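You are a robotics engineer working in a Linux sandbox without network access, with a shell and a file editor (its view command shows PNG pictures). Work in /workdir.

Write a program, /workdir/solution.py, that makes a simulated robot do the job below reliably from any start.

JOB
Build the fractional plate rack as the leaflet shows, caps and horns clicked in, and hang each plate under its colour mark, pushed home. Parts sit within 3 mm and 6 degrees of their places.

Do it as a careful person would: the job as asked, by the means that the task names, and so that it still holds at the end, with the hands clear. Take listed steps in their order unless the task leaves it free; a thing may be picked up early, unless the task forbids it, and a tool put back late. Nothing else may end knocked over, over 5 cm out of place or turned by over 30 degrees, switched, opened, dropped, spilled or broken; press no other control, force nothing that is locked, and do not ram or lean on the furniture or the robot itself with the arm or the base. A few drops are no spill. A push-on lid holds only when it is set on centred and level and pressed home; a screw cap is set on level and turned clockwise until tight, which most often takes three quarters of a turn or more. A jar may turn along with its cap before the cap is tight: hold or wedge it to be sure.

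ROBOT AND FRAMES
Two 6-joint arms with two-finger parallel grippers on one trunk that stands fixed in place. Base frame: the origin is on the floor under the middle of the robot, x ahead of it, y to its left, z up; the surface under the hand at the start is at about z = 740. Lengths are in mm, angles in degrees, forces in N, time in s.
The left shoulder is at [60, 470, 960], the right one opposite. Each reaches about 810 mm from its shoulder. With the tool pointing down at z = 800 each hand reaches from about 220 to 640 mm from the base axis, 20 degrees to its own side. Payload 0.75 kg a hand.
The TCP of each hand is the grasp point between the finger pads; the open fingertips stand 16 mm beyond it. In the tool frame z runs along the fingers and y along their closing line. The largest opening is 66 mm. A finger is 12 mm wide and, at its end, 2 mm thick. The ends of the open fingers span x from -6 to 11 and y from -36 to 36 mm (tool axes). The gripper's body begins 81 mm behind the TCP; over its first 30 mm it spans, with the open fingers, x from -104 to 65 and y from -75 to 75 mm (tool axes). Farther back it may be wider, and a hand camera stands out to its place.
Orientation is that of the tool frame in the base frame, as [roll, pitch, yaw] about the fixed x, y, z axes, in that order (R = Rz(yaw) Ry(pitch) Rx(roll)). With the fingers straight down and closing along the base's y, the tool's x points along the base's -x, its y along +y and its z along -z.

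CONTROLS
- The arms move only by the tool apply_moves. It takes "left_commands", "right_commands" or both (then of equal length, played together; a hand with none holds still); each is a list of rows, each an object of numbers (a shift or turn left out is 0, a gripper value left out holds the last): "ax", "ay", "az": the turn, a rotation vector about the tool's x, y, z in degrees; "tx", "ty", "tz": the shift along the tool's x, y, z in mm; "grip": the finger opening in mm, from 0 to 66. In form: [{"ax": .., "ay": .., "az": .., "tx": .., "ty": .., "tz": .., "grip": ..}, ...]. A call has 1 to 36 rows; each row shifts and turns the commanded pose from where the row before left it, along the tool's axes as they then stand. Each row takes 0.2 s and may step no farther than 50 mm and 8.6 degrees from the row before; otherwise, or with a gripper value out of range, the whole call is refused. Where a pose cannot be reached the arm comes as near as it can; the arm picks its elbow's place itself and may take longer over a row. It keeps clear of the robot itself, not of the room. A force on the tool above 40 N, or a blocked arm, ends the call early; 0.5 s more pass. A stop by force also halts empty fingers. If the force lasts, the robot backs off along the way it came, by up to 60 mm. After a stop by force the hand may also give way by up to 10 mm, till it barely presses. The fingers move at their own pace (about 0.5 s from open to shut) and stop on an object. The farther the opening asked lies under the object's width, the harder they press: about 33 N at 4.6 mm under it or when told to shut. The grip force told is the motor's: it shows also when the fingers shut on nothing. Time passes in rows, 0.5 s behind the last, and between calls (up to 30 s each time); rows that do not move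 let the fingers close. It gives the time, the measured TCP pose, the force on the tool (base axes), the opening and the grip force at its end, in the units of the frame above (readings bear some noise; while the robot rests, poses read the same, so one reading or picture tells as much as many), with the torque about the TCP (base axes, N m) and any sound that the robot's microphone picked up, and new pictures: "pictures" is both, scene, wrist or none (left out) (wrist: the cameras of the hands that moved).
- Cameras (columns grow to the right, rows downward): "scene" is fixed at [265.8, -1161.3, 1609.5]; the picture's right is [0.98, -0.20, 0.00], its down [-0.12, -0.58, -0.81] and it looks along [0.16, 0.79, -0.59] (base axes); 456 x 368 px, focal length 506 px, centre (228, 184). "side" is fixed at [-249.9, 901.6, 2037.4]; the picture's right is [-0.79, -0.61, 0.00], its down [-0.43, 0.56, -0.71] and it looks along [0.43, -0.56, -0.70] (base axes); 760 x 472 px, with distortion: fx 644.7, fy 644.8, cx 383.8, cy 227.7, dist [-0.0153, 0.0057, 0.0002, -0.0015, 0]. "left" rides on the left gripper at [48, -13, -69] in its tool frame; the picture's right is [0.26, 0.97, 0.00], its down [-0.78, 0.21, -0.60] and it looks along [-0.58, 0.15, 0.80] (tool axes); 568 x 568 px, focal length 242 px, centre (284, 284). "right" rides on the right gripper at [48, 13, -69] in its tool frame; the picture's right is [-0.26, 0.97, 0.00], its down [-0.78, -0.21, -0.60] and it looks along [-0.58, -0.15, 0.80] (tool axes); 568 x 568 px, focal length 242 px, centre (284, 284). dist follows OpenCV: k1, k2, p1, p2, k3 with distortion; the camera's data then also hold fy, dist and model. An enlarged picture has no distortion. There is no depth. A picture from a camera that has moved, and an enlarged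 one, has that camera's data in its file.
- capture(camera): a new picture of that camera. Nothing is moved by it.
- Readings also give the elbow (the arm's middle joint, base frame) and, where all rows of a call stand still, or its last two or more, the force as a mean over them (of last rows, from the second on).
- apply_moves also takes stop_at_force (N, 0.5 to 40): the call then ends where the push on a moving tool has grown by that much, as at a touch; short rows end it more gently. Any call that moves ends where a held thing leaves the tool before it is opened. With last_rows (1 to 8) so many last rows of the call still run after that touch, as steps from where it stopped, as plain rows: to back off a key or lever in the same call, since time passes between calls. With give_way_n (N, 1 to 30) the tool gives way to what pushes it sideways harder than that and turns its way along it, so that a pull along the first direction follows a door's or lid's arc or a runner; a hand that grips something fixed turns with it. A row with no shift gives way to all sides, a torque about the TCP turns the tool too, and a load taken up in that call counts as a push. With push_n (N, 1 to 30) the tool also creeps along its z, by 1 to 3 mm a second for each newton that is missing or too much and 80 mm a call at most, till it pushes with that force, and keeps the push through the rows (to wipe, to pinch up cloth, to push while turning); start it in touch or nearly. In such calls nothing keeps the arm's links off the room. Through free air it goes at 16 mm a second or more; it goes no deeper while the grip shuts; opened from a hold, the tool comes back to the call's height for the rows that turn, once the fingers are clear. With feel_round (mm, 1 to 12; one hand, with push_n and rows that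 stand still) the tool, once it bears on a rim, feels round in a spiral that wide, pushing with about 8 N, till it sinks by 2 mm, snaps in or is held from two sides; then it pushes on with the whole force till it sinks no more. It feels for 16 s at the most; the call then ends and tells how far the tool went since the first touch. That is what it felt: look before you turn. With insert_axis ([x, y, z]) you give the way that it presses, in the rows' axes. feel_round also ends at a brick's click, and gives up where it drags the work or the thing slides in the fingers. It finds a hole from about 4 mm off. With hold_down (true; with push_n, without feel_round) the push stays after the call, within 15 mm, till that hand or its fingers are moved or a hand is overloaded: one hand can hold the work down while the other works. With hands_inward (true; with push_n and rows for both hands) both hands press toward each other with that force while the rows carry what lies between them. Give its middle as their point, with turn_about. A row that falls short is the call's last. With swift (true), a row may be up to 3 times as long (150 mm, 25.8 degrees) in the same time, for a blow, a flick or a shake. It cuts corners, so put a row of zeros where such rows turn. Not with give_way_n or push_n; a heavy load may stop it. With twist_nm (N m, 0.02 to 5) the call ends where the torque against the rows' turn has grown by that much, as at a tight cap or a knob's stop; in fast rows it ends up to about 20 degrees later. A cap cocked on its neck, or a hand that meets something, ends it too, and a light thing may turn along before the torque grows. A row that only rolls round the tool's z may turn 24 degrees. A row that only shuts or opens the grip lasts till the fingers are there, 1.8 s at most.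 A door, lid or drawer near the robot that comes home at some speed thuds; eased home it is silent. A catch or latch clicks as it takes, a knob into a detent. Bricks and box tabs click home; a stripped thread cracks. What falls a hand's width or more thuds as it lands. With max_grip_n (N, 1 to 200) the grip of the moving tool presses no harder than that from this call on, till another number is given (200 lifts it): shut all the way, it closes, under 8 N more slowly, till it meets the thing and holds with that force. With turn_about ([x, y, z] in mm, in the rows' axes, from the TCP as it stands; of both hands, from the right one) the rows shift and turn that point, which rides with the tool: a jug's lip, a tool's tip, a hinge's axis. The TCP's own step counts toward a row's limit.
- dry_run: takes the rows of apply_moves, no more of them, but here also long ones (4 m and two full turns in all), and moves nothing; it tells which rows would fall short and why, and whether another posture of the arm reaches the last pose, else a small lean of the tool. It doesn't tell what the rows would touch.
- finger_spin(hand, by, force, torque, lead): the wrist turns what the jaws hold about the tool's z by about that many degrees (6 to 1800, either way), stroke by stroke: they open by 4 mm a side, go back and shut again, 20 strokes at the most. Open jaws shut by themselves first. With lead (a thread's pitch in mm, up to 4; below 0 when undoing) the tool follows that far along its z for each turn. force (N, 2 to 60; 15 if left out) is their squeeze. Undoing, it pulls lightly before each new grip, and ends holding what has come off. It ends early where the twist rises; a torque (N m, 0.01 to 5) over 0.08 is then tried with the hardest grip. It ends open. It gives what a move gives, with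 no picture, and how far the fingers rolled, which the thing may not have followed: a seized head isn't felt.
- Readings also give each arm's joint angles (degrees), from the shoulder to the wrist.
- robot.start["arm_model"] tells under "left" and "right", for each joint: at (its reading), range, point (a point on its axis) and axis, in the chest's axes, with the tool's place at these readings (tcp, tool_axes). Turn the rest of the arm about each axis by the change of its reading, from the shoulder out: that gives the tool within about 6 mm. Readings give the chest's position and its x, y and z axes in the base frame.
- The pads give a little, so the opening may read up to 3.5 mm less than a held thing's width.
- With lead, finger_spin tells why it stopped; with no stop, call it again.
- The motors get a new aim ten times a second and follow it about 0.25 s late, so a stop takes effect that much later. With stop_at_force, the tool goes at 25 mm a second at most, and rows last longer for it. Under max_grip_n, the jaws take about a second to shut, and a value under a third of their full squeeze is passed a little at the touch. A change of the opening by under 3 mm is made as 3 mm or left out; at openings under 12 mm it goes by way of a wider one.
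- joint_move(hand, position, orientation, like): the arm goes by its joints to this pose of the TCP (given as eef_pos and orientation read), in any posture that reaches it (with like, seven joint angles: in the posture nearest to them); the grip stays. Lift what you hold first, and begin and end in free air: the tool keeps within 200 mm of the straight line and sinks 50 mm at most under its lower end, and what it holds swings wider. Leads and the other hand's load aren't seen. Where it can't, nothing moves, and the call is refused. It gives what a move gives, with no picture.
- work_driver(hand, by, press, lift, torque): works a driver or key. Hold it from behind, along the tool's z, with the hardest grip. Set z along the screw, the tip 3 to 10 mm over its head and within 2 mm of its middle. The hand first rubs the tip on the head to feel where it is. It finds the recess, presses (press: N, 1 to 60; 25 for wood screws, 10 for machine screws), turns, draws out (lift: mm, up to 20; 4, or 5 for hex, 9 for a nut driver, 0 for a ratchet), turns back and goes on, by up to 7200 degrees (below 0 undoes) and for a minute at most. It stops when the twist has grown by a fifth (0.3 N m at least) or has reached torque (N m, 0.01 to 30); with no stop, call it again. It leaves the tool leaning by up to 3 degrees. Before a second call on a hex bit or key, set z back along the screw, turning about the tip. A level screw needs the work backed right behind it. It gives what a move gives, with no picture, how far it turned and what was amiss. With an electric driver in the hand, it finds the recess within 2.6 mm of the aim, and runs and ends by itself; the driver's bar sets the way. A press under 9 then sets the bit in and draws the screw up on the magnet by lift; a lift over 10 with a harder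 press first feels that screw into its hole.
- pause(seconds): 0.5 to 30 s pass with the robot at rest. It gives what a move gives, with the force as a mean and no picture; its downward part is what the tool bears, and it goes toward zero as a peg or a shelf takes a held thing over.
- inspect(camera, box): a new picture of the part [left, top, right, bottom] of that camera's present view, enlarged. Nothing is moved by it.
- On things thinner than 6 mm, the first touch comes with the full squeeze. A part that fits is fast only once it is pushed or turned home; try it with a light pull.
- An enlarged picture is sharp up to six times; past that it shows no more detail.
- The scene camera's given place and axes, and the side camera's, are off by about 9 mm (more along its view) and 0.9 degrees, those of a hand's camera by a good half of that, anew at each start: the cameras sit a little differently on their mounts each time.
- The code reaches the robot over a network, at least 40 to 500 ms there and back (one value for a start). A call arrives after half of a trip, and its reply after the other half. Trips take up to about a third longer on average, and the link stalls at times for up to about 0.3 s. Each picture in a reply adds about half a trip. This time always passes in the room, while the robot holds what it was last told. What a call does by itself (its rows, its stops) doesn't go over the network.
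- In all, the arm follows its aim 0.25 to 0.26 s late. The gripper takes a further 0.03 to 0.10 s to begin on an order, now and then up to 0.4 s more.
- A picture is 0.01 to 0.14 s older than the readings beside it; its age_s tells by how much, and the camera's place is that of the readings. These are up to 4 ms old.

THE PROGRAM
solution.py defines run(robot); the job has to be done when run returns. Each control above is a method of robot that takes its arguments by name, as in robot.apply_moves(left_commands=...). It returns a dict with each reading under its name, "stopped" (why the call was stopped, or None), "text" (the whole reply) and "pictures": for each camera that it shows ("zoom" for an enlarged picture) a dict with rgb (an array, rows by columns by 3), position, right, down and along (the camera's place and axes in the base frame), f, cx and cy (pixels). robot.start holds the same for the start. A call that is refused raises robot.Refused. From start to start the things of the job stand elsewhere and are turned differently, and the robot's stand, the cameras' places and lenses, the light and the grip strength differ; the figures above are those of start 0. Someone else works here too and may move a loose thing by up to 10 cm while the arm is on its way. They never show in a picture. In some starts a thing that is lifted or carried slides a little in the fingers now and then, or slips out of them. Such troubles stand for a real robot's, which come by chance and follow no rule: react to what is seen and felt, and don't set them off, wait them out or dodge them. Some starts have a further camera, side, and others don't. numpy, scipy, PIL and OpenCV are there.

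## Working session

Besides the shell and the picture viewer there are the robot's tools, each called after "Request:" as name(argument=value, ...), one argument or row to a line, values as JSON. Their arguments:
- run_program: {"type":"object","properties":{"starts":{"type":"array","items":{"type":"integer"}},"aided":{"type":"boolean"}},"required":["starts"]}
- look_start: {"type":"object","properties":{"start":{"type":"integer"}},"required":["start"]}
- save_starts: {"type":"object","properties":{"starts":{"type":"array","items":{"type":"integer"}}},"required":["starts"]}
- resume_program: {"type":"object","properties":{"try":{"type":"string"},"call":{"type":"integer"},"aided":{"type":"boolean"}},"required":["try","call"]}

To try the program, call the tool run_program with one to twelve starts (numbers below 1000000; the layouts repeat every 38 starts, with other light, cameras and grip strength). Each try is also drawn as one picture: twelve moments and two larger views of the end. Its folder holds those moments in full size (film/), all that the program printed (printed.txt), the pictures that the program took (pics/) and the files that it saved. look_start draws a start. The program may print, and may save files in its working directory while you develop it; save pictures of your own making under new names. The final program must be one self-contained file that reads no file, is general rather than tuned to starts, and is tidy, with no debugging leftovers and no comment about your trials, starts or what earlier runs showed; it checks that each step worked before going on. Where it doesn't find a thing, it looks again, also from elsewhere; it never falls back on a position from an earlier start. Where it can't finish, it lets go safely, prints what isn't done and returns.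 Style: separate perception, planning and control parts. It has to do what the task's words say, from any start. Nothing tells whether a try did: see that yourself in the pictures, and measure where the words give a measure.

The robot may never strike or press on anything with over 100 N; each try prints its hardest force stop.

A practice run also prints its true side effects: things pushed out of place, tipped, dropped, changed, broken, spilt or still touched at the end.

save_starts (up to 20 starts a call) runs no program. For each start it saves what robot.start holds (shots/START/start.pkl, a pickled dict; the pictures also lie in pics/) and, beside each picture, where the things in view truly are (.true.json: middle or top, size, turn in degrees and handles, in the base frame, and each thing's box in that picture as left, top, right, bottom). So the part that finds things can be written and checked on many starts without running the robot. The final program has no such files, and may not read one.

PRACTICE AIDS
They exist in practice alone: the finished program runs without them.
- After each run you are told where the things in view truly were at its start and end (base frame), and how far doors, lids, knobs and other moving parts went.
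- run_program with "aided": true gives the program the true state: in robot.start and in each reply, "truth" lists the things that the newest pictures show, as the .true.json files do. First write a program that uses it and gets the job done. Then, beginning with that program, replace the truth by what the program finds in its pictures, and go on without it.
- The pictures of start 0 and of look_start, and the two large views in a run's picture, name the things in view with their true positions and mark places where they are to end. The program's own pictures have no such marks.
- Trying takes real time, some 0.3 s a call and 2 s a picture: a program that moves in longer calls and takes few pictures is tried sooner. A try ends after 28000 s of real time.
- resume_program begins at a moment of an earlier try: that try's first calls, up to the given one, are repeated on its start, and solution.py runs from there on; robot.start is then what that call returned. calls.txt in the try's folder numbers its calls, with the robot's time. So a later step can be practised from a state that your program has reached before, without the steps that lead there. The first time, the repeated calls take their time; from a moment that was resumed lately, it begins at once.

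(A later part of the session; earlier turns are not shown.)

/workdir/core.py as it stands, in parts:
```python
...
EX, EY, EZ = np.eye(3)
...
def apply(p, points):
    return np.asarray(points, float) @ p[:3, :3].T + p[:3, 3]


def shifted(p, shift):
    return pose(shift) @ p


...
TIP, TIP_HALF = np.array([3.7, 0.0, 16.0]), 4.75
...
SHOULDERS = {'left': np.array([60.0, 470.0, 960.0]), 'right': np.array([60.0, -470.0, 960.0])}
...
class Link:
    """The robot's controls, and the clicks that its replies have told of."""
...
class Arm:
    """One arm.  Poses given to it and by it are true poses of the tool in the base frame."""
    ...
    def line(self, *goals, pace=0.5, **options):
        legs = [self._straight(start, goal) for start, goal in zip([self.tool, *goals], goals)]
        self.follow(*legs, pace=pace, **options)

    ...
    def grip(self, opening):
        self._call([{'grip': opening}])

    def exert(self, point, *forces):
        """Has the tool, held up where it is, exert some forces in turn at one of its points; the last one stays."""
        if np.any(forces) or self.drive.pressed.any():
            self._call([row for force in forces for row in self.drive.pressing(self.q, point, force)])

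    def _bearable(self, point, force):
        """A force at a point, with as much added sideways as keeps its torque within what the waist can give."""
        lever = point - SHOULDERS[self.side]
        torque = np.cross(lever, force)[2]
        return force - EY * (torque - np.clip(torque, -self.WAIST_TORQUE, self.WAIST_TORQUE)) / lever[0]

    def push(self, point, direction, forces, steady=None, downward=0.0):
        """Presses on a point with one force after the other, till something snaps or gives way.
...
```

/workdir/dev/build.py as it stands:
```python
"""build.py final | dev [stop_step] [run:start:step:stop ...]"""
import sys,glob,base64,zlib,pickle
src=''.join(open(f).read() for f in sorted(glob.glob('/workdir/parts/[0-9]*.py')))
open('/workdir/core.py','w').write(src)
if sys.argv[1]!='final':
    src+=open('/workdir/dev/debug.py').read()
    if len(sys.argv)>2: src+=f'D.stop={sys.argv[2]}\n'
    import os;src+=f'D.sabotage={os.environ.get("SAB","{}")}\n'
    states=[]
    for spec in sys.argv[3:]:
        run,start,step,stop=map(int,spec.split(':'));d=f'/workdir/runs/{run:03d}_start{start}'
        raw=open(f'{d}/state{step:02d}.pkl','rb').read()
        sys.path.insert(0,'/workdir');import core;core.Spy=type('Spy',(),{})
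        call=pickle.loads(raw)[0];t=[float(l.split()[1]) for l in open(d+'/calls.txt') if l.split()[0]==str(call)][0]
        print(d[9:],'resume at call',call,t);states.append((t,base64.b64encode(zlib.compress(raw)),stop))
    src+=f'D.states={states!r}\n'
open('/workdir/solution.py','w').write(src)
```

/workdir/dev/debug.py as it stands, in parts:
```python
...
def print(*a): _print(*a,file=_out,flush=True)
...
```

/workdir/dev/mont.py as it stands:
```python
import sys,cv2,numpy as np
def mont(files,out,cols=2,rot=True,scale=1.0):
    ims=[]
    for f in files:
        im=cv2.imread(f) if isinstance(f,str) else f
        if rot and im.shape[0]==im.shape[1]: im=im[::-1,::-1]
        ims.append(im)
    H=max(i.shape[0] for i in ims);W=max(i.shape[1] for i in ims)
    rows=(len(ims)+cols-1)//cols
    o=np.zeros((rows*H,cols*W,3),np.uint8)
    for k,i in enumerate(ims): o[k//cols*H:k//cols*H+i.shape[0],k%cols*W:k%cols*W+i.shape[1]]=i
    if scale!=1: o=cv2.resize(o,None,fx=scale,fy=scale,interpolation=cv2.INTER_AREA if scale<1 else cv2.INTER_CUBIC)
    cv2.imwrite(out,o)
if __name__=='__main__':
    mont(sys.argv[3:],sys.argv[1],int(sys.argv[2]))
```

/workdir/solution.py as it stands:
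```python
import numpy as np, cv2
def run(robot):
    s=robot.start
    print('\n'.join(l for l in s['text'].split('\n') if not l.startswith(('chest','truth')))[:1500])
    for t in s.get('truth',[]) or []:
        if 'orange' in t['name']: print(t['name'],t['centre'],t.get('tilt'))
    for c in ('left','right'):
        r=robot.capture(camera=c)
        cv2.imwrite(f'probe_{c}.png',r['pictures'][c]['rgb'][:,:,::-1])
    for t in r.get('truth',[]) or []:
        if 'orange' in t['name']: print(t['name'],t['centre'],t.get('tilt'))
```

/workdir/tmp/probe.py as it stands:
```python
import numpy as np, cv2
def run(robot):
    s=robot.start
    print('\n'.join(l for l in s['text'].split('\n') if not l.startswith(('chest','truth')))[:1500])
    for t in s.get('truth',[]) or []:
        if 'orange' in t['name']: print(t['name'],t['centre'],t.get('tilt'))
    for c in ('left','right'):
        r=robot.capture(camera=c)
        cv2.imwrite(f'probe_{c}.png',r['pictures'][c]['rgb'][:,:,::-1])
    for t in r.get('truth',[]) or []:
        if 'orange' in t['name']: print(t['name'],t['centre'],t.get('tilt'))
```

```bash
cd /workdir; cat parts/40_arm.py | sed -n 95,190p
```

```text
    def travelled(self, turn):
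        self.errors.fade(self.PASSING, np.exp(-turn / (25 * DEG)), self.PASSING_SIGMA)


class Drive:
    """Turns wanted joint angles and forces into rows.

    A joint comes to rest at its command plus its sag, less its play in the direction of its last
    move, less what it yields to a load.  Sag, play and any drift of the commanded pose are learnt
    from the readings.  A load is a point in the tool's frame and the force that the tool exerts there.
    """

    SAG, PLAY, AIM = (slice(k, k + 6) for k in (0, 6, 12))
    SAG_SIGMA, JITTER, LEAST_MOVE = np.full(6, 0.35 * DEG), 0.06 * DEG, 0.15 * DEG
    TREMOR, DRIFT = spread(0.55, 0.15), spread(0.3, 0.03)
    STIFFNESS = 1000 * np.array([75.0, 220.0, 250.0, 70.0, 115.0, 60.0])
    LONGEST_ROW, WIDEST_ROW = 48.0, 8.3 * DEG
    KEYS = ('tx', 'ty', 'tz', 'ax', 'ay', 'az')

    def __init__(self, side, q):
        self.side, self.lead, self.weight = side, np.zeros(6), None
        self.state = Belief(np.r_[np.zeros(6), np.array([0.37, 0.76, 0.5, 0.22, 0.22, 0.37]) * DEG, np.zeros(6)],
                            np.r_[self.SAG_SIGMA, np.array([4, 10, 6, 3, 3, 4]) * 0.01 * DEG, np.zeros(6)])
        self.restart(q, 4.0)

    def _yielded(self, q, load):
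        if load is None:
            return np.zeros(6)
        point, force = load
        wrench = np.r_[force, np.cross(forward(self.side, q)[:3, :3] @ point, force)]
        return wrench @ pose_slopes(partial(forward, self.side), q) / self.STIFFNESS

    def _play(self, q):
        """The shoulder's play grows with the reach, and the tool's tremor shakes some of each joint's away."""
        to_joints = np.linalg.inv(pose_slopes(partial(forward, self.side), q))
        reach = UPPER_ARM * np.sin(q[1] + ELBOW_OFFSET) + FOREARM * np.sin(q[1] + q[2])
        play = self.state.mean[self.PLAY] * [1, 0.3 + reach / 640, 1, 1, 1, 1]
        return np.maximum(play - 0.5 * np.sqrt(np.diag(to_joints @ self.TREMOR @ to_joints.T)), 0.02 * DEG)

    def _toward(self, q):
        """The rows that take the commanded pose to where it brings the joints to some angles."""
        command = q + self.lead * self._play(q) - self.state.mean[self.SAG] + self._yielded(q, self.weight)
        start, way, rows = self.aim, difference(forward(self.side, command), self.aim), []
        count = int(max(np.linalg.norm(way[:3]) / self.LONGEST_ROW, np.linalg.norm(way[3:]) / self.WIDEST_ROW)) + 1
        for k in range(1, count + 1):
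            aim = moved(start, way * k / count)
            step, self.aim = inverse(self.aim) @ aim, aim
            rows.append(dict(zip(self.KEYS, np.r_[step[:3, 3], rotvec(step) / DEG].tolist())))
        return rows

    def moving(self, path):
        """The rows that take the joints along a path that begins where they are."""
        rows = []
        for before, q in zip(path, path[1:]):
            self.lead = np.clip(self.lead + 2 * (q - before) / self.LEAST_MOVE, -1, 1)
            self.state.fade(self.SAG, np.exp(-abs(q - before)[1:5].sum() / (120 * DEG)), self.SAG_SIGMA)
            rows += self._toward(q)
        return rows

    def pressing(self, q, point, force):
        """The fewest rows that have the tool, held up where it is, exert a force."""
        before, after, rows = self.pressed, self._yielded(q, (point, force)), []
        way = difference(forward(self.side, q + after), forward(self.side, q + before))
        for yielded in np.linspace(before, after, int(np.linalg.norm(way[:3]) / 40) + 2)[1:]:
            self.lead = np.clip(yielded / self.LEAST_MOVE, -1, 1)
            rows += self._toward(q + yielded)
        self.pressed = after
        return rows

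    def learn(self, q):
        """Takes in where the joints came to rest with nothing in their way."""
        commanded = backward(self.side, self.aim)
        if commanded is None:
            return
        play, to_joints = self._play(q), np.linalg.inv(pose_slopes(partial(forward, self.side), commanded))
        gap = commanded + self.state.mean[self.SAG] - self._yielded(q, self.weight) - q
        driven = abs(self.lead) == 1
        self.lead = np.where(driven, self.lead, np.clip(gap / play, -1, 1))
        astray = np.linalg.norm(forward(self.side, q + gap - self.lead * play)[:3, 3] - forward(self.side, q)[:3, 3])
        self.state.covariance[self.AIM, self.AIM] += self.DRIFT + (astray > 20) * spread(astray, astray / 10)
        self.state.observe(np.c_[np.eye(6), -np.diag(self.lead), to_joints], self.lead * play - gap,
                           to_joints @ self.TREMOR @ to_joints.T + np.diag(np.where(driven, 1, 5) * self.JITTER) ** 2)
        self.aim = moved(self.aim, self.state.mean[self.AIM])
        self.state.mean[self.AIM] = 0

    def restart(self, q, doubt):
        """Takes the commanded pose to be the measured one, within some millimetres."""
        self.aim, self.pressed = forward(self.side, q), np.zeros(6)
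        self.state.fade(self.AIM, 0.0, sigmas(doubt, doubt / 10))

    def bear(self, weight):
        self.weight = weight
        self.state.covariance[self.SAG, self.SAG] += np.diag((self.SAG_SIGMA / 2) ** 2)
```

```bash
cd /workdir; cp solution.py tmp/probe.py; ./py dev/build.py final; cat > tmp/probe2.py <<'E'

np.set_printoptions(precision=1, suppress=True, linewidth=250)
def run(robot):
    pics={c:robot.capture(camera=c)['pictures'][c] for c in ('left','right')}
    link=Link(robot);link.start=dict(robot.start,pictures=pics)
    arms={s:Arm(link,s) for s in SHOULDERS};arms['left'].twin,arms['right'].twin=arms['right'],arms['left']
    a=arms['right'];T0=a.tool;n=0
    def show(tag):
        nonlocal n
        r=robot.inspect(camera='right',box=[170,130,400,360]);n+=1
        cv2.imwrite(f'p{n:02d}.png',r['pictures']['zoom']['rgb'][:,:,::-1])
        L=[(t['name'][:4],t['centre'],t.get('tilt')) for t in r['truth'] if abs(t['centre'][1]+20)<15]
        print(tag,apply(a.tool,TIP)-apply(T0,TIP),a.force,a.reply['stopped'],*[f'{k}{c[0]:.0f},{c[2]:.0f}/{t}' for k,c,t in L])
    show('start')
    for f in (4,6,8,10,12,14,16,18):
        F=a._bearable(apply(a.tool,TIP),f*EX)
        a.exert(TIP,F,F,F,min(f,8)*EX);show(f)
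    a.exert(TIP,np.zeros(3));show(0)
    a.line(shifted(a.tool,-50*EX),touching=True);show('back')
E
cat core.py tmp/probe2.py > solution.py
```

```text
(no output)
```

Request:
resume_program(
  try="046_start250",
  call=479,
  aided=true,
)

```text
start 250: the program ran to its end; ended at 878 s after 23 calls; force stops 0; side effects: none; picture: runs/050_start250/film.png
truly, at the start (base frame, mm): plywood back panel middle [595.0, -20.0, 796.0], turned -90.0 degrees; rubber bumper middle [415.0, -412.0, 779.0], turned -90.0 degrees; orange eighth-kilo plate middle [415.0, 243.0, 788.0], turned -90.0 degrees; orange eighth-kilo plate middle [487.0, 243.0, 788.0], turned -90.0 degrees; orange eighth-kilo plate middle [451.0, 363.0, 788.0], turned -90.0 degrees; orange eighth-kilo plate middle [523.0, 363.0, 788.0], turned -90.0 degrees; rubber bumper middle [451.0, -412.0, 779.0], turned -90.0 degrees; teal quarter-kilo plate middle [451.0, 242.0, 792.0], turned -90.0 degrees; teal quarter-kilo plate middle [559.0, 242.0, 792.0], turned -90.0 degrees; teal quarter-kilo plate middle [415.0, 362.0, 792.0], turned -90.0 degrees; teal quarter-kilo plate middle [559.0, 362.0, 792.0], turned -90.0 degrees; rubber bumper middle [487.0, -411.0, 779.0], turned -90.0 degrees; white half-kilo plate middle [523.0, 242.0, 796.0], turned -90.0 degrees; white half-kilo plate middle [487.0, 362.0, 796.0], turned -90.0 degrees; channel cap middle [337.0, 3.0, 747.0], turned 16.0 degrees; channel cap middle [567.0, -545.0, 747.0], turned -80.0 degrees
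truly, at the end (base frame, mm): plywood back panel middle [490.0, -20.0, 802.0], turned -90.0 degrees; rubber bumper middle [480.0, 92.0, 807.0], turned -89.0 degrees; orange eighth-kilo plate middle [474.0, 92.0, 806.0], turned -90.0 degrees; orange eighth-kilo plate middle [470.0, 92.0, 806.0], turned -90.0 degrees; orange eighth-kilo plate middle [466.0, 92.0, 806.0], turned -90.0 degrees; orange eighth-kilo plate middle [462.0, 92.0, 806.0], turned -90.0 degrees; rubber bumper middle [480.0, -21.0, 807.0], turned -90.0 degrees; teal quarter-kilo plate middle [472.0, -20.0, 806.0], turned -91.0 degrees; teal quarter-kilo plate middle [559.0, 242.0, 792.0], turned -90.0 degrees; teal quarter-kilo plate middle [415.0, 362.0, 792.0], turned -90.0 degrees; teal quarter-kilo plate middle [559.0, 362.0, 792.0], turned -90.0 degrees; rubber bumper middle [480.0, -132.0, 807.0], turned -90.0 degrees; white half-kilo plate middle [523.0, 242.0, 796.0], turned -90.0 degrees; white half-kilo plate middle [487.0, 362.0, 796.0], turned -90.0 degrees; channel cap middle [490.0, 147.0, 850.0], turned -90.0 degrees; channel cap middle [490.0, -187.0, 850.0], turned 90.0 degrees
start [0. 0. 0.] [ -7.1 -11.2   2.2] None plyw490,802/91 rubb480,807/91 teal472,806/91
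4 [ 2.6 -1.2  2.4] [-12.5 -11.3   1.6] None plyw491,802/90 rubb481,807/90 teal474,806/90
6 [ 2.9 -1.6  2.8] [-14.5 -10.3  -1.1] None plyw491,802/90 rubb481,807/90 teal474,806/90
8 [ 3.3 -1.3  3.4] [-12.5  -2.6   0. ] None plyw491,802/90 rubb481,807/90 teal474,806/90
10 [ 3.5 -1.3  4.7] [-16.6 -10.    0.6] None plyw491,802/90 rubb480,807/89 teal473,806/89
12 [ 3.5 -1.3  5.7] [-13.8  -3.1   0.5] None plyw491,802/90 rubb480,807/89 teal473,806/89
14 [ 3.6 -1.3  6.7] [-9.9  4.1 -0.5] None plyw491,802/90 rubb480,807/88 teal472,806/87
16 [ 3.6 -1.3  6.9] [-12.6  -2.1  -1.6] None plyw491,802/90 rubb479,807/87 teal472,806/87
18 [ 3.9 -1.1  7.3] [-14.3  -3.4  -0.3] None plyw491,802/90 rubb479,807/87 teal471,807/85
0 [ 3.4 -0.6  7.4] [-6.7 -9.   2.8] None plyw491,802/90 rubb479,807/88 teal472,806/87
back [-40.9  -3.9   2.6] [ 7.  13.1 -3.2] None plyw490,802/91 rubb480,807/91 teal472,806/91
```

```bash
cd /workdir; ./py dev/mont.py tmp/m.png 4 $(ls -d runs/050_start250/p??.png | sed -n '1p;3p;4p;6p;8p;9p;10p;11p'); ./py -c "
import cv2
i=cv2.imread('tmp/m.png');i=(255*(i/255.)**.6).astype('uint8');cv2.imwrite('tmp/m.png',cv2.resize(i,(1400,1400*i.shape[0]//i.shape[1])))"
```

```text
(no output)
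```

View /workdir/tmp/m.png

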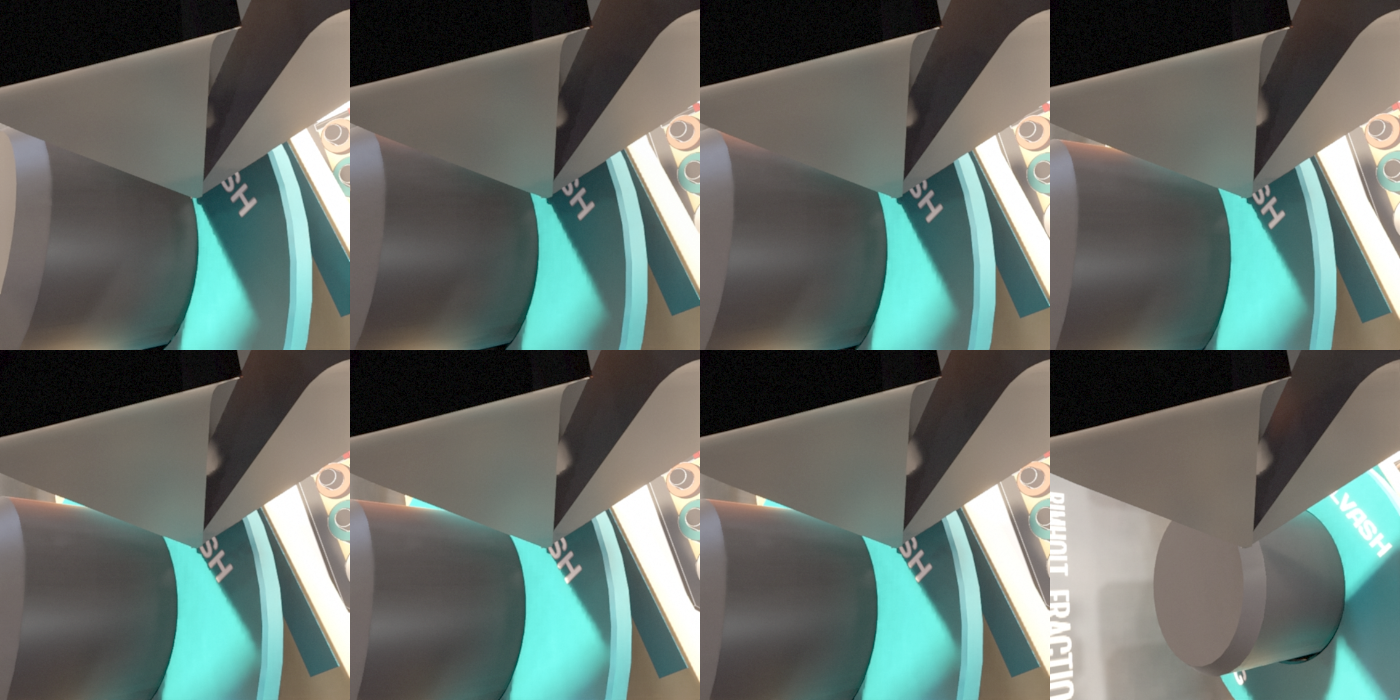

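```bash
cd /workdir; cat > solution.py <<'E'
import numpy as np, cv2
def run(robot):
    s=robot.start
    print('\n'.join(l for l in s['text'].split('\n') if not l.startswith(('chest','truth','left_')))[:1500])
    r=robot.inspect(camera='right',box=[170,130,400,360])
    cv2.imwrite('probe.png',r['pictures']['zoom']['rgb'][:,:,::-1])
E
```

```text
(no output)
```

Request:
resume_program(
  try="046_start250",
  call=482,
  aided=true,
)

```text
start 250: the program ran to its end; ended at 860 s after 1 calls; force stops 0; side effects: pr teal0 is still touched; picture: runs/051_start250/film.png
truly, at the start (base frame, mm): plywood back panel middle [595.0, -20.0, 796.0], turned -90.0 degrees; rubber bumper middle [415.0, -412.0, 779.0], turned -90.0 degrees; orange eighth-kilo plate middle [415.0, 243.0, 788.0], turned -90.0 degrees; orange eighth-kilo plate middle [487.0, 243.0, 788.0], turned -90.0 degrees; orange eighth-kilo plate middle [451.0, 363.0, 788.0], turned -90.0 degrees; orange eighth-kilo plate middle [523.0, 363.0, 788.0], turned -90.0 degrees; rubber bumper middle [451.0, -412.0, 779.0], turned -90.0 degrees; teal quarter-kilo plate middle [451.0, 242.0, 792.0], turned -90.0 degrees; teal quarter-kilo plate middle [559.0, 242.0, 792.0], turned -90.0 degrees; teal quarter-kilo plate middle [415.0, 362.0, 792.0], turned -90.0 degrees; teal quarter-kilo plate middle [559.0, 362.0, 792.0], turned -90.0 degrees; rubber bumper middle [487.0, -411.0, 779.0], turned -90.0 degrees; white half-kilo plate middle [523.0, 242.0, 796.0], turned -90.0 degrees; white half-kilo plate middle [487.0, 362.0, 796.0], turned -90.0 degrees; channel cap middle [337.0, 3.0, 747.0], turned 16.0 degrees; channel cap middle [567.0, -545.0, 747.0], turned -80.0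 degrees
truly, at the end (base frame, mm): plywood back panel middle [495.0, -18.0, 802.0], turned -91.0 degrees; rubber bumper middle [480.0, 95.0, 808.0], turned -83.0 degrees; orange eighth-kilo plate middle [400.0, 97.0, 757.0], turned -86.0 degrees; orange eighth-kilo plate middle [377.0, 104.0, 752.0], turned -90.0 degrees; orange eighth-kilo plate middle [357.0, 105.0, 746.0], turned -93.0 degrees; orange eighth-kilo plate middle [329.0, 106.0, 742.0], turned -86.0 degrees; rubber bumper middle [483.0, -17.0, 807.0], turned -90.0 degrees; teal quarter-kilo plate middle [469.0, -18.0, 808.0], turned -93.0 degrees; teal quarter-kilo plate middle [559.0, 242.0, 792.0], turned -90.0 degrees; teal quarter-kilo plate middle [415.0, 362.0, 792.0], turned -90.0 degrees; teal quarter-kilo plate middle [559.0, 362.0, 792.0], turned -90.0 degrees; rubber bumper middle [470.0, -129.0, 807.0], turned -95.0 degrees; white half-kilo plate middle [523.0, 242.0, 796.0], turned -90.0 degrees; white half-kilo plate middle [487.0, 362.0, 796.0], turned -90.0 degrees; channel cap middle [499.0, 150.0, 850.0], turned -92.0 degrees; channel cap middle [491.0, -184.0, 850.0], turned 89.0 degrees
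time_s: 859.3
right_eef_pos: [451.3, 3.0, 856.4]
right_orientation: [-136.8, -0.3, -86.2]
right_wrist_force: [3.5, 6.7, 0.2]
right_torque: [-0.11, 0.06, -0.07]
right_grip_width: 0.0
right_grasp_force: 21.4
right_joint angles: [61.3, 45.9, 0.0, 68.5, -48.5, 50.7, -5.7]
right_elbow: [182.9, -245.0, 1125.9]
right joints allow a turn about the tool's z of: [180.0, -170.0]
stops so far: 2
```

```bash
cd /workdir; ./py -c "
import cv2,numpy as np
a=[cv2.imread(f)[::-1,::-1] for f in ('runs/050_start250/p01.png','runs/050_start250/p03.png','runs/051_start250/probe.png')]
i=np.hstack(a);i=(255*(i/255.)**.5).astype('uint8');cv2.imwrite('tmp/m.png',cv2.resize(i,(1500,500)))"
```

```text
(no output)
```

View /workdir/tmp/m.png

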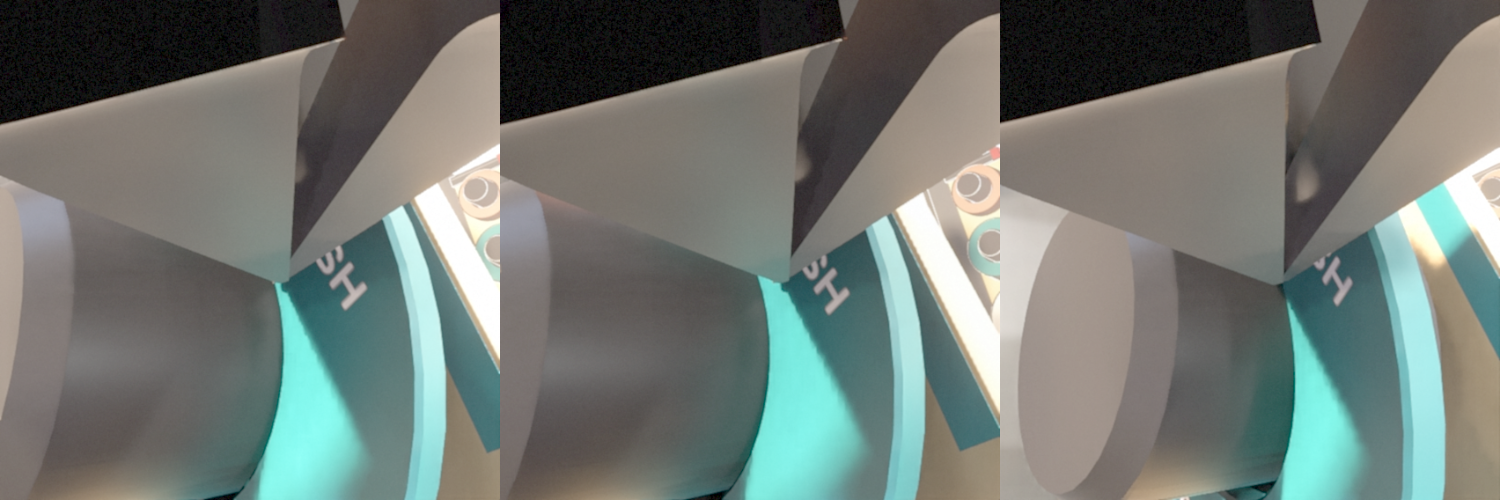

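```bash
cd /workdir; cat > tmp/probe3.py <<'E'

np.set_printoptions(precision=1, suppress=True, linewidth=250)
def run(robot):
    pics={c:robot.capture(camera=c)['pictures'][c] for c in ('left','right')}
    link=Link(robot);link.start=dict(robot.start,pictures=pics)
    arms={s:Arm(link,s) for s in SHOULDERS};arms['left'].twin,arms['right'].twin=arms['right'],arms['left']
    a=arms['right'];T0=a.tool;rng=np.random.default_rng(1);out=open('log.txt','w')
    def state():
        r=robot.capture(camera='scene')
        return [(t['name'][:4],t['centre']) for t in r['truth'] if abs(t['centre'][1]+20)<140 and t['centre'][0]<520]
    s0=state()
    for n in range(160):
        d=np.array([0,rng.uniform(-2,2),rng.uniform(-1.5,3)])
        try:
            a.line(shifted(T0,d-9*EX));a.line(shifted(T0,d+1.5*EX),pace=.25,touching=True,stop_at_force=18)
            p=apply(a.tool,TIP)-apply(T0,TIP);st=a.reply['stopped']
            a.push(apply(a.tool,TIP),EX,(6,8))
        except Trouble as t: print(n,t)
        print(n,d,p,apply(a.tool,TIP)-apply(T0,TIP),st,a.reply['stopped'],re.findall('heard.*',a.reply['text']),file=out,flush=True)
        if n%4==3:
            s=state()
            if len(s)!=len(s0) or max(np.linalg.norm(np.subtract(x[1],y[1])) for x,y in zip(s,s0))>4:
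                print('EVENT by cycle',n,s);break
            s0=s
    else: print('no event',s)
E
cat core.py tmp/probe3.py > solution.py
```

```text
(no output)
```

Request:
resume_program(
  try="046_start250",
  call=479,
  aided=true,
)

```text
start 250: the program ran to its end; ended at 918 s after 45 calls; force stops 0; side effects: pr teal0 is still touched; picture: runs/052_start250/film.png
truly, at the start (base frame, mm): plywood back panel middle [595.0, -20.0, 796.0], turned -90.0 degrees; rubber bumper middle [415.0, -412.0, 779.0], turned -90.0 degrees; orange eighth-kilo plate middle [415.0, 243.0, 788.0], turned -90.0 degrees; orange eighth-kilo plate middle [487.0, 243.0, 788.0], turned -90.0 degrees; orange eighth-kilo plate middle [451.0, 363.0, 788.0], turned -90.0 degrees; orange eighth-kilo plate middle [523.0, 363.0, 788.0], turned -90.0 degrees; rubber bumper middle [451.0, -412.0, 779.0], turned -90.0 degrees; teal quarter-kilo plate middle [451.0, 242.0, 792.0], turned -90.0 degrees; teal quarter-kilo plate middle [559.0, 242.0, 792.0], turned -90.0 degrees; teal quarter-kilo plate middle [415.0, 362.0, 792.0], turned -90.0 degrees; teal quarter-kilo plate middle [559.0, 362.0, 792.0], turned -90.0 degrees; rubber bumper middle [487.0, -411.0, 779.0], turned -90.0 degrees; white half-kilo plate middle [523.0, 242.0, 796.0], turned -90.0 degrees; white half-kilo plate middle [487.0, 362.0, 796.0], turned -90.0 degrees; channel cap middle [337.0, 3.0, 747.0], turned 16.0 degrees; channel cap middle [567.0, -545.0, 747.0], turned -80.0 degrees
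truly, at the end (base frame, mm): plywood back panel middle [490.0, -19.0, 802.0], turned -90.0 degrees; rubber bumper middle [476.0, 93.0, 807.0], turned -94.0 degrees; orange eighth-kilo plate middle [469.0, 93.0, 806.0], turned -97.0 degrees; orange eighth-kilo plate middle [465.0, 93.0, 806.0], turned -97.0 degrees; orange eighth-kilo plate middle [461.0, 93.0, 806.0], turned -97.0 degrees; orange eighth-kilo plate middle [456.0, 93.0, 806.0], turned -97.0 degrees; rubber bumper middle [480.0, -20.0, 807.0], turned -90.0 degrees; teal quarter-kilo plate middle [473.0, -20.0, 806.0], turned -91.0 degrees; teal quarter-kilo plate middle [559.0, 242.0, 792.0], turned -90.0 degrees; teal quarter-kilo plate middle [415.0, 362.0, 792.0], turned -90.0 degrees; teal quarter-kilo plate middle [559.0, 362.0, 792.0], turned -90.0 degrees; rubber bumper middle [477.0, -132.0, 807.0], turned -88.0 degrees; white half-kilo plate middle [523.0, 242.0, 796.0], turned -90.0 degrees; white half-kilo plate middle [487.0, 362.0, 796.0], turned -90.0 degrees; channel cap middle [490.0, 147.0, 850.0], turned -91.0 degrees; channel cap middle [490.0, -187.0, 850.0], turned 90.0 degrees
EVENT by cycle 7 [('plyw', [490.0, -19.0, 802.0]), ('rubb', [476.0, 93.0, 807.0]), ('oran', [469.0, 93.0, 806.0]), ('oran', [465.0, 93.0, 806.0]), ('oran', [461.0, 93.0, 806.0]), ('oran', [456.0, 93.0, 806.0]), ('rubb', [480.0, -20.0, 807.0]), ('teal', [473.0, -20.0, 806.0]), ('rubb', [477.0, -132.0, 807.0])]
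```

```bash
cd /workdir; tail -8 runs/052_start250/log.txt
```

```text
0 [0.  0.  2.8] [ 0.3 -0.3  0.8] [ 2.1 -1.   1.4] None None []
1 [ 0.  -1.4  2.8] [ 1.4 -3.2  0.8] [ 1.6 -3.7 -0.3] None None []
2 [ 0.  -0.8  0.4] [ 1.1 -1.4 -0.8] [ 2.4 -1.4 -0.2] None None []
3 [0.  1.3 0.3] [ 0.6  0.1 -0.5] [ 2.  -1.1  0.1] None None []
4 [ 0.   0.2 -1.4] [ 0.8 -0.3 -1.9] [ 2.2  0.2 -0.8] None None []
5 [0.  1.  0.9] [ 1.1 -0.3  0.6] [-6.1  4.7  1.5] None None []
6 [ 0.  -0.7  2. ] [-0.8  0.2  0.1] [ 1.8 -2.1  1. ] None None []
7 [ 0.  -0.8  0.5] [ 1.6 -2.8 -0.4] [ 2.  -4.5 -0.9] None None []
```

```bash
cd /workdir; cat > tmp/probe3.py <<'E'

np.set_printoptions(precision=1, suppress=True, linewidth=250)
def run(robot):
    pics={c:robot.capture(camera=c)['pictures'][c] for c in ('left','right')}
    link=Link(robot);link.start=dict(robot.start,pictures=pics)
    arms={s:Arm(link,s) for s in SHOULDERS};arms['left'].twin,arms['right'].twin=arms['right'],arms['left']
    a=arms['right'];T0=a.tool;rng=np.random.default_rng(2);out=open('log.txt','w')
    def state():
        r=robot.capture(camera='scene')
        return {k:np.array([t['centre'] for t in r['truth'] if k in t['name'] and t['centre'][0]<520 and t['centre'][1]<150]) for k in ('panel','bumper','teal')}
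    first=s0=state();far=np.sign(T0[0,1])*T0[:3,1];n=0
    for name,opening,forces,count in (('open',14,(6,8),50),('touch',0,(),30),('shut',0,(6,8),40)):
        a.line(shifted(T0,-25*EX));a.grip(opening);events=[]
        for k in range(count):
            d=np.array([0,rng.uniform(-2,2),rng.uniform(0,3)])-far*opening/2+(EZ*6.5 if opening else 0)*0
            if opening: d=d+EZ*0
            try:
                a.line(shifted(T0,d-9*EX+(10*EZ if opening else 0)),touching=True);a.line(shifted(T0,d+1.5*EX+(10*EZ if opening else 0)),pace=.25,touching=True,stop_at_force=18)
                p=apply(a.tool,TIP)-apply(T0,TIP)
                if forces: a.push(apply(a.tool,TIP),EX,forces)
            except Trouble as t: print(n,t)
            q=apply(a.tool,TIP)-apply(T0,TIP);s=state()
            ch=max(abs(s[j]-s0[j]).max() if s[j].shape==s0[j].shape else 99 for j in ('panel','bumper'))
            print(name,k,d,p,q,ch,s['teal'],file=out,flush=True);s0=s
            if ch>1.5 or q[0]<p[0]-3: events.append((k,ch))
            if abs(s['panel']-first['panel']).max()>3 or s['teal'].shape!=(1,3): print('big event',name,k,events);return
        print(name,count,'events',events)
E
sed -i "s/(('open',14,(6,8),50),/(('open',4,(6,8),50),/; s/+(10\*EZ if opening else 0)/+(2*EZ if opening else 0)/g" tmp/probe3.py; cat core.py tmp/probe3.py > solution.py
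```

```text
(no output)
```

Request:
resume_program(
  try="046_start250",
  call=479,
  aided=true,
)

```text
start 250: the program ran to its end; ended at 1674 s after 618 calls; force stops 1, the hardest at 48 N; side effects: pr teal0 is still touched; picture: runs/053_start250/film.png
truly, at the start (base frame, mm): plywood back panel middle [595.0, -20.0, 796.0], turned -90.0 degrees; rubber bumper middle [415.0, -412.0, 779.0], turned -90.0 degrees; orange eighth-kilo plate middle [415.0, 243.0, 788.0], turned -90.0 degrees; orange eighth-kilo plate middle [487.0, 243.0, 788.0], turned -90.0 degrees; orange eighth-kilo plate middle [451.0, 363.0, 788.0], turned -90.0 degrees; orange eighth-kilo plate middle [523.0, 363.0, 788.0], turned -90.0 degrees; rubber bumper middle [451.0, -412.0, 779.0], turned -90.0 degrees; teal quarter-kilo plate middle [451.0, 242.0, 792.0], turned -90.0 degrees; teal quarter-kilo plate middle [559.0, 242.0, 792.0], turned -90.0 degrees; teal quarter-kilo plate middle [415.0, 362.0, 792.0], turned -90.0 degrees; teal quarter-kilo plate middle [559.0, 362.0, 792.0], turned -90.0 degrees; rubber bumper middle [487.0, -411.0, 779.0], turned -90.0 degrees; white half-kilo plate middle [523.0, 242.0, 796.0], turned -90.0 degrees; white half-kilo plate middle [487.0, 362.0, 796.0], turned -90.0 degrees; channel cap middle [337.0, 3.0, 747.0], turned 16.0 degrees; channel cap middle [567.0, -545.0, 747.0], turned -80.0 degrees
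truly, at the end (base frame, mm): plywood back panel middle [491.0, -19.0, 802.0], turned -90.0 degrees; rubber bumper middle [479.0, 93.0, 807.0], turned -89.0 degrees; orange eighth-kilo plate middle [470.0, 93.0, 806.0], turned -90.0 degrees; orange eighth-kilo plate middle [466.0, 93.0, 806.0], turned -90.0 degrees; orange eighth-kilo plate middle [462.0, 93.0, 806.0], turned -90.0 degrees; orange eighth-kilo plate middle [458.0, 93.0, 806.0], turned -90.0 degrees; rubber bumper middle [480.0, -19.0, 807.0], turned -90.0 degrees; teal quarter-kilo plate middle [473.0, -19.0, 806.0], turned -90.0 degrees; teal quarter-kilo plate middle [559.0, 242.0, 792.0], turned -90.0 degrees; teal quarter-kilo plate middle [415.0, 362.0, 792.0], turned -90.0 degrees; teal quarter-kilo plate middle [559.0, 362.0, 792.0], turned -90.0 degrees; rubber bumper middle [478.0, -131.0, 807.0], turned -90.0 degrees; white half-kilo plate middle [523.0, 242.0, 796.0], turned -90.0 degrees; white half-kilo plate middle [487.0, 362.0, 796.0], turned -90.0 degrees; channel cap middle [491.0, 147.0, 850.0], turned -91.0 degrees; channel cap middle [490.0, -187.0, 850.0], turned 90.0 degrees
0 the right arm has met something
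open 50 events [(0, np.float64(4.0)), (1, np.float64(4.0)), (20, np.float64(2.0))]
touch 30 events []
shut 40 events []
```

```bash
cd /workdir; tail -5 runs/053_start250/log.txt
```

```text
shut 35 [ 0.  -1.3  1.1] [-0.7 -2.3 -2. ] [ 2.4 -8.5 -2. ] 0.0 [[473. -19. 806.]]
shut 36 [ 0.  -1.6  0.5] [-1.8 -1.2 -2.1] [ 2.1 -4.9 -1.5] 0.0 [[473. -19. 806.]]
shut 37 [ 0.  -1.8  1.9] [-0.  -2.9 -2.2] [ 2.1 -6.7 -1.4] 0.0 [[473. -19. 806.]]
shut 38 [ 0.  -0.   0.7] [-2.   0.9 -2.1] [ 2.3 -4.1 -1.2] 0.0 [[473. -19. 806.]]
shut 39 [0.  0.1 1.3] [-0.2 -0.9 -2.1] [ 2.2 -6.2 -1.5] 0.0 [[473. -19. 806.]]
```

```bash
cd /workdir; sed -n '1,4p;19,23p;49,54p;80,84p' runs/053_start250/log.txt; head -12 runs/053_start250/calls.txt | tail -3; sed -n '480,500p' runs/053_start250/calls.txt | tr '\n' ';'
```

```text
open 0 [-1.5 -1.1 -0.5] [-7.1  3.2 -0.3] [-7.4  1.7  2. ] 4.0 [[468. -19. 806.]]
open 1 [-1.5  1.1 -1.1] [-8.   4.5 -0.2] [-0.8 -0.5 -0.2] 4.0 [[473. -20. 806.]]
open 2 [-1.5  0.3  0.8] [-5.5  1.1  0.5] [-1.7 -1.8  0. ] 0.0 [[473. -20. 806.]]
open 3 [-1.5 -1.4 -1.2] [-7.8  2.1 -0.3] [-0.2 -4.  -0.3] 0.0 [[473. -20. 806.]]
open 18 [-1.5 -0.   0.4] [-4.2  0.1 -0.2] [-0.4 -4.2 -0.2] 0.0 [[473. -20. 806.]]
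open 19 [-1.5  1.3 -0.1] [-4.5  0.3 -0.2] [-0.3 -4.  -0.4] 0.0 [[473. -20. 806.]]
open 20 [-1.5  1.5  0.5] [-4.5  0.3 -0.2] [-0.  -2.1 -1. ] 2.0 [[473. -19. 806.]]
open 21 [-1.5  1.2  0.1] [-0.8  1.4 -0.8] [ 1.3  0.3 -0.8] 1.0 [[473. -19. 806.]]
open 22 [-1.5  0.7 -0.4] [-1.   2.1 -0.8] [ 1.1  2.8 -0.7] 1.0 [[473. -19. 806.]]
open 48 [-1.5 -0.  -1.4] [-1.   0.6 -0.8] [ 1.6  0.5 -0.2] 0.0 [[474. -19. 806.]]
open 49 [-1.5 -1.5 -0.7] [-1.4 -0.  -0.9] [ 1.6 -1.8 -0.8] 0.0 [[474. -19. 806.]]
touch 0 [ 0.  -0.2  0.9] [-6.3  5.  -2.2] [-6.3  5.  -2.2] 1.0 [[473. -19. 806.]]
touch 1 [0.  0.5 0.9] [-6.2  5.5 -2.1] [-6.2  5.5 -2.1] 0.0 [[473. -19. 806.]]
touch 2 [0.  1.6 2.9] [-3.8  3.3 -2.1] [-3.8  3.3 -2.1] 0.0 [[473. -19. 806.]]
touch 3 [ 0.  -1.8  0.6] [-5.5  2.7 -2.2] [-5.5  2.7 -2.2] 0.0 [[473. -19. 806.]]
touch 29 [0.  0.5 2.1] [-0.3  0.2 -1.7] [-0.3  0.2 -1.7] 0.0 [[473. -19. 806.]]
shut 0 [0.  1.6 0.7] [ 0.8  1.1 -1.7] [ 1.9 -0.4 -0.8] 0.0 [[473. -19. 806.]]
shut 1 [ 0.  -1.4  1.2] [ 0.8 -3.  -1.1] [ 2.1 -5.7 -1. ] 0.0 [[473. -19. 806.]]
shut 2 [0.  0.3 2.9] [ 0.5 -1.2  0.5] [ 2.2 -3.9  0.1] 0.0 [[473. -19. 806.]]
shut 3 [0.  0.8 2.2] [ 0.2 -0.4  0.4] [ 2.2 -1.7  0.4] 0.0 [[473. -19. 806.]]
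10 8.4 s capture
11 13.7 s capture
12 14.2 s capture
480 855.3 s capture;481 855.8 s capture;482 856.3 s capture;483 857.9 s apply_moves;484 859.1 s apply_moves;485 860.3 s apply_moves;486 862.0 s apply_moves;487 863.7 s apply_moves;488 864.7 s apply_moves;489 865.0 s capture;490 866.4 s apply_moves;491 868.4 s apply_moves;492 870.1 s apply_moves;493 871.1 s apply_moves;494 871.4 s capture;495 873.0 s apply_moves;496 875.0 s apply_moves;497 876.7 s apply_moves;498 877.7 s apply_moves;499 878.0 s capture;500 879.4 s apply_moves;
```

```bash
cd /workdir; cat parts/35_sight.py
```

```text
# ======================================================================================
# Perception: taking pictures, and keeping the scene and the cameras' poses up to date
# ======================================================================================

def resting_poses(kind):
    """The ways in which a part can lie on the table, at the table's origin."""
    def lying(height, turn, sweep):
        return [pose(height * EZ, rot(yaw * DEG * EZ) @ rot(turn * DEG)) for yaw in range(0, sweep, 30)]

    if kind == 'cap':
        return (lying(CAP_HEIGHT - CAP_TOP, 0 * EX, 180) + lying(10.5, 90 * EX, 360)
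                + lying(CAP_TOP, 180 * EX, 180) + lying(15.1, 90 * EY, 360))
    if kind == 'horn':
        return lying(HORN_RADIUS, 0 * EX, 360) + lying(HORN_LENGTH / 2, -90 * EY, 30)
    if kind in RINGS:
        return lying(RINGS[kind].thickness / 2, 90 * EY, 30)
    return []


def tumbled_poses(kind):
    """Poses of a round part about its middle, so many that any other is near one of them."""
    return [pose(rotation=rot(yaw * EZ) @ rot(tilt * DEG * EY)) for tilt in range(-90 if kind == 'horn' else 0, 91, 30)
            for yaw in np.linspace(0, 2 * np.pi, int(11 * np.cos(tilt * DEG)) + 1, endpoint=False)]


def patches(kind):
    """The (height, bore, radius) of the patches of colour that a part makes when it lies, stands or leans."""
    if kind in RINGS:
        radius, bore, thickness = RINGS[kind][:3]
        return [(thickness / 2, bore, radius), (32, 0, radius), (55, 0, radius)]
    return [(24, 0, 22), (50, 0, 22)] if kind == 'horn' else [(9, 0, 12)]


def lookalikes(scene, part):
    """The known bodies that might be taken for a part by their colour."""
    vivid = part.kind in ('orange', 'teal')
    return [body for body in scene.bodies(part) if body in scene.bystanders or (body in scene.parts and not vivid)
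            or any(looks_like(solid.colour, part.solids[0].colour) for solid in body.solids)]


def panel_poses(frame):
    """The ways in which the panel can stand or lean in and about its holder, for a kit whose frame is given."""
    def standing(x, y, tilt):
        return frame @ pose([x, y, -PANEL_FACE * abs(np.sin(tilt * DEG))], rot(tilt * DEG * EY))

    return ([frame @ pose(PANEL_PACKED)] + [standing(x, y, 0) for x in range(45, 200, 22) for y in (-60, 0, 60)]
            + [standing(x, 0, tilt) for x in range(50, 170, 30) for tilt in (-55, -40, -20, 20, 40, 55, 70, 90)])


class Sight:
    """The cameras.  Every picture from a hand also improves the calibration of its arm."""

    def __init__(self, link, arms):
        self.link, self.arms, self.scene = link, arms, None
        self.lenses = {name: Lens(data) for name, data in link.start['pictures'].items()}
        self.fixed = {name: given_camera(data) for name, data in link.start['pictures'].items() if name not in arms}

    def camera(self, name):
        return self.fixed[name] if name in self.fixed else self.arms[name].tool @ self.arms[name].eye

    def _picture(self, name, around):
        """A new picture; enlarged around some points if these are given."""
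        if around is None:
            data = self.link.call('capture', camera=name)['pictures'][name]
        else:
            lens = self.lenses[name]
            pixels = np.clip(lens.project(self.camera(name), around), 0, lens.size)
            half = np.clip(np.ptp(pixels, axis=0).max() / 2, lens.size.min() / 12, lens.size.min() / 2)
            middle = np.clip((pixels.min(0) + pixels.max(0)) / 2, half, lens.size - half)
            box = [int(v) for v in (*(middle - half), *(middle + half))]
            data = self.link.call('inspect', camera=name, box=box)['pictures']['zoom']
        if name in self.arms:
            self.arms[name].q = backward(name, given_camera(data) @ inverse(self.arms[name].mount), reached=True)
        return Picture(data)

    def _view(self, name, pictures):
        camera, arm = self.camera(name), self.arms.get(name)
        doubt = arm.calibration.doubt(arm.q, arm.eye) if arm else spread([6, 6, 10], 0.7, camera[:3, :3])
        return View(camera, pictures, [arm.hand for arm in self.arms.values()], doubt)

    def _take_bearings(self, name, view, unsure=()):
        """Corrects a camera's pose by the landmarks that it sees; false if they do not fit."""
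        landmarks = [body for body in self.scene.landmarks() if body not in unsure]
        fit = Fit([view], landmarks, view.camera[:3, 3], view.doubt, self.scene.bodies(*landmarks))
        if fit.good and name in self.arms:
            self.arms[name].recalibrate(inverse(fit.motion) @ view.camera, fit.covariance)
        elif fit.good:
            self.fixed[name] = inverse(fit.motion) @ view.camera
        return fit.good or fit.support < 40

    def look(self, name, around=None, unsure=()):
        """A new view; no bearings are taken from the bodies whose places are unsure."""
        pictures = [self._picture(name, around)]
        if name in self.arms and not self._take_bearings(name, self._view(name, pictures), unsure):
            self.arms[name].calibration.distrust()
            self._take_bearings(name, self._view(name, pictures), unsure)
        return self._view(name, pictures)

    def close_up(self, name, part):
        return self.look(name, cube(apply(part.pose, part.solids[0].centre), 2 * part.solids[0].radius + 90))

    def follow_rack(self):
        """Finds out whether the rack has slid on the table, and where to; false if it is not made out."""
        rack, frame = self.scene.rack(), self.scene.base.pose
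        views = [self.look(name, unsure=rack) for name in self.arms]
        for shift, turn in ((5, 1.5), (25, 6)):
            twist, sureness, quality = slide_of(views, rack, frame, spread([shift, shift, 0], [0, 0, turn]),
                                                self.scene.bodies(*rack))
            if quality > 0.55:
                for body in rack * int(sureness > 3):
                    body.pose = motion(twist, frame[:3, 3]) @ body.pose
                return True
        return False

    def find_eye(self, arm):
        """Finds where a hand's camera truly sits, from its own fingers."""
        pictures = [self._picture(arm.side, None), self._picture(arm.side, apply(arm.tool, cube(TIP - 10 * EZ, 40)))]
        fingers = Body('hand', hand_solids(arm.opening), np.eye(4))
        prior = spread([4, 4, 5], 0.25, arm.mount[:3, :3])
        guesses = [arm.mount @ pose(shift) for shift in (*np.outer((0, -14, 14), EZ), *cube(np.zeros(3), 12))]
        fit = best_of(Fit([View(guess, pictures)], [fingers], guess[:3, 3], prior) for guess in guesses)
        if fit.good:
            arm.eye = inverse(fit.motion) @ fit.views[0].camera

    def find_kit(self):
        """Finds the kit anywhere on the table; false if it is not in view."""
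        views = {name: self._view(name, [self._picture(name, None)]) for name in self.lenses}
        for guess in kit_guesses(list(views.values())):
            frame, quality = match_kit(list(views.values()), guess)
            if quality > 0.55:
                self.scene = Scene(frame)
                for name, view in views.items():
                    self._take_bearings(name, view)
                return True
        return False

    def find_leaflet(self):
        """Finds the leaflet behind the kit, so that the hands can keep clear of it."""
        leaflet = Body('leaflet', leaflet_solids(), self.scene.frame)
        guesses = [self.scene.frame @ pose([x, y, 0], rot(yaw * DEG * EZ))
                   for x, y, yaw in product((165, 215), range(-150, 151, 60), (-5, 7))]
        if self.locate(leaflet, guesses, list(self.overview().values()), spread([20, 25, 0.5], [0.1, 0.1, 4])):
            self.scene.bystanders.append(leaflet)

    def _match(self, part, guesses, views, prior, pivot=None):
        """The best fit of a part from some guesses; one that has slid onto another such part is no good."""
        others = self.scene.bodies(part)
        fits = [Fit(views, [part.at(guess)], guess[:3, 3] if pivot is None else pivot, prior, others)
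                for guess in guesses]
        for fit, other in product(fits, others):
            fit.good &= other.kind != part.kind or np.linalg.norm(other.position - fit.pose[:3, 3]) > 2.4
        return best_of(fits)

    def locate(self, part, guesses, views, prior, pivot=None):
        """Updates a part's pose from the best of some guesses; false if none fits."""
        fit = self._match(part, guesses, views, prior, pivot)
        if fit.good:
            part.pose = fit.pose
        return fit.good

    def overview(self):
        return {name: self.look(name) for name in self.lenses}

    def _sightings(self, part, guesses):
        """Fits of a part at some guesses and then where its colour shows most, at rest there or any way round."""
        solid, shapes = part.solids[0], patches(part.kind)
        if guesses:
            around = cube(apply(guesses[0], solid.centre), 2 * solid.radius + 100)
            yield self._match(part, guesses, [self.look(name, around) for name in self.arms], spread(4, 5))
        views = self.overview()
        if part.kind == 'panel':
            prior = spread([8, 20, 1], [0.5, 5, 4])
            yield self._match(part, panel_poses(self.scene.frame), list(views.values()), prior)
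            return
        places = np.vstack([(SEARCH_GRID + height * EZ).reshape(-1, 3) for height, _, _ in shapes])
        evidence = np.array([blots(view, solid.colour, shapes, lookalikes(self.scene, part)).ravel()
                             for view in views.values()])
        evidence *= apply(inverse(self.scene.frame), places)[:, 1] < Scene.LEFT_END
        for k in peaks(places, evidence.sum(0), 1.5 * solid.radius, 5):
            if evidence[:, k].sum() < 0.02:
                return
            names = [list(views)[index] for index in np.argsort(-evidence[:, k])[:2]]
            close = [self.look(name, cube(places[k], 2 * solid.radius + 75)) for name in names]
            guesses = [on_table(*places[k, :2], 0) @ rest for rest in resting_poses(part.kind)]
            yield self._match(part, guesses, close, spread([8, 8, 1], [1, 1, 15]))
            if part.kind in ROUND:
                guesses = [shifted(turned, places[k]) for turned in tumbled_poses(part.kind)]
                yield self._match(part, guesses, close, spread(12, 15))

    def search(self, part, guesses=()):
        """Looks for a part till it is plainly seen; gives that fit, or else all that may be true."""
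        fits = []
        for fit in self._sightings(part, guesses):
            if fit.good and (part.kind == 'panel' or self.scene.has_room(part.at(fit.pose))):
                if fit.plain:
                    return [fit]
                fits.append(fit)
        return fits
```

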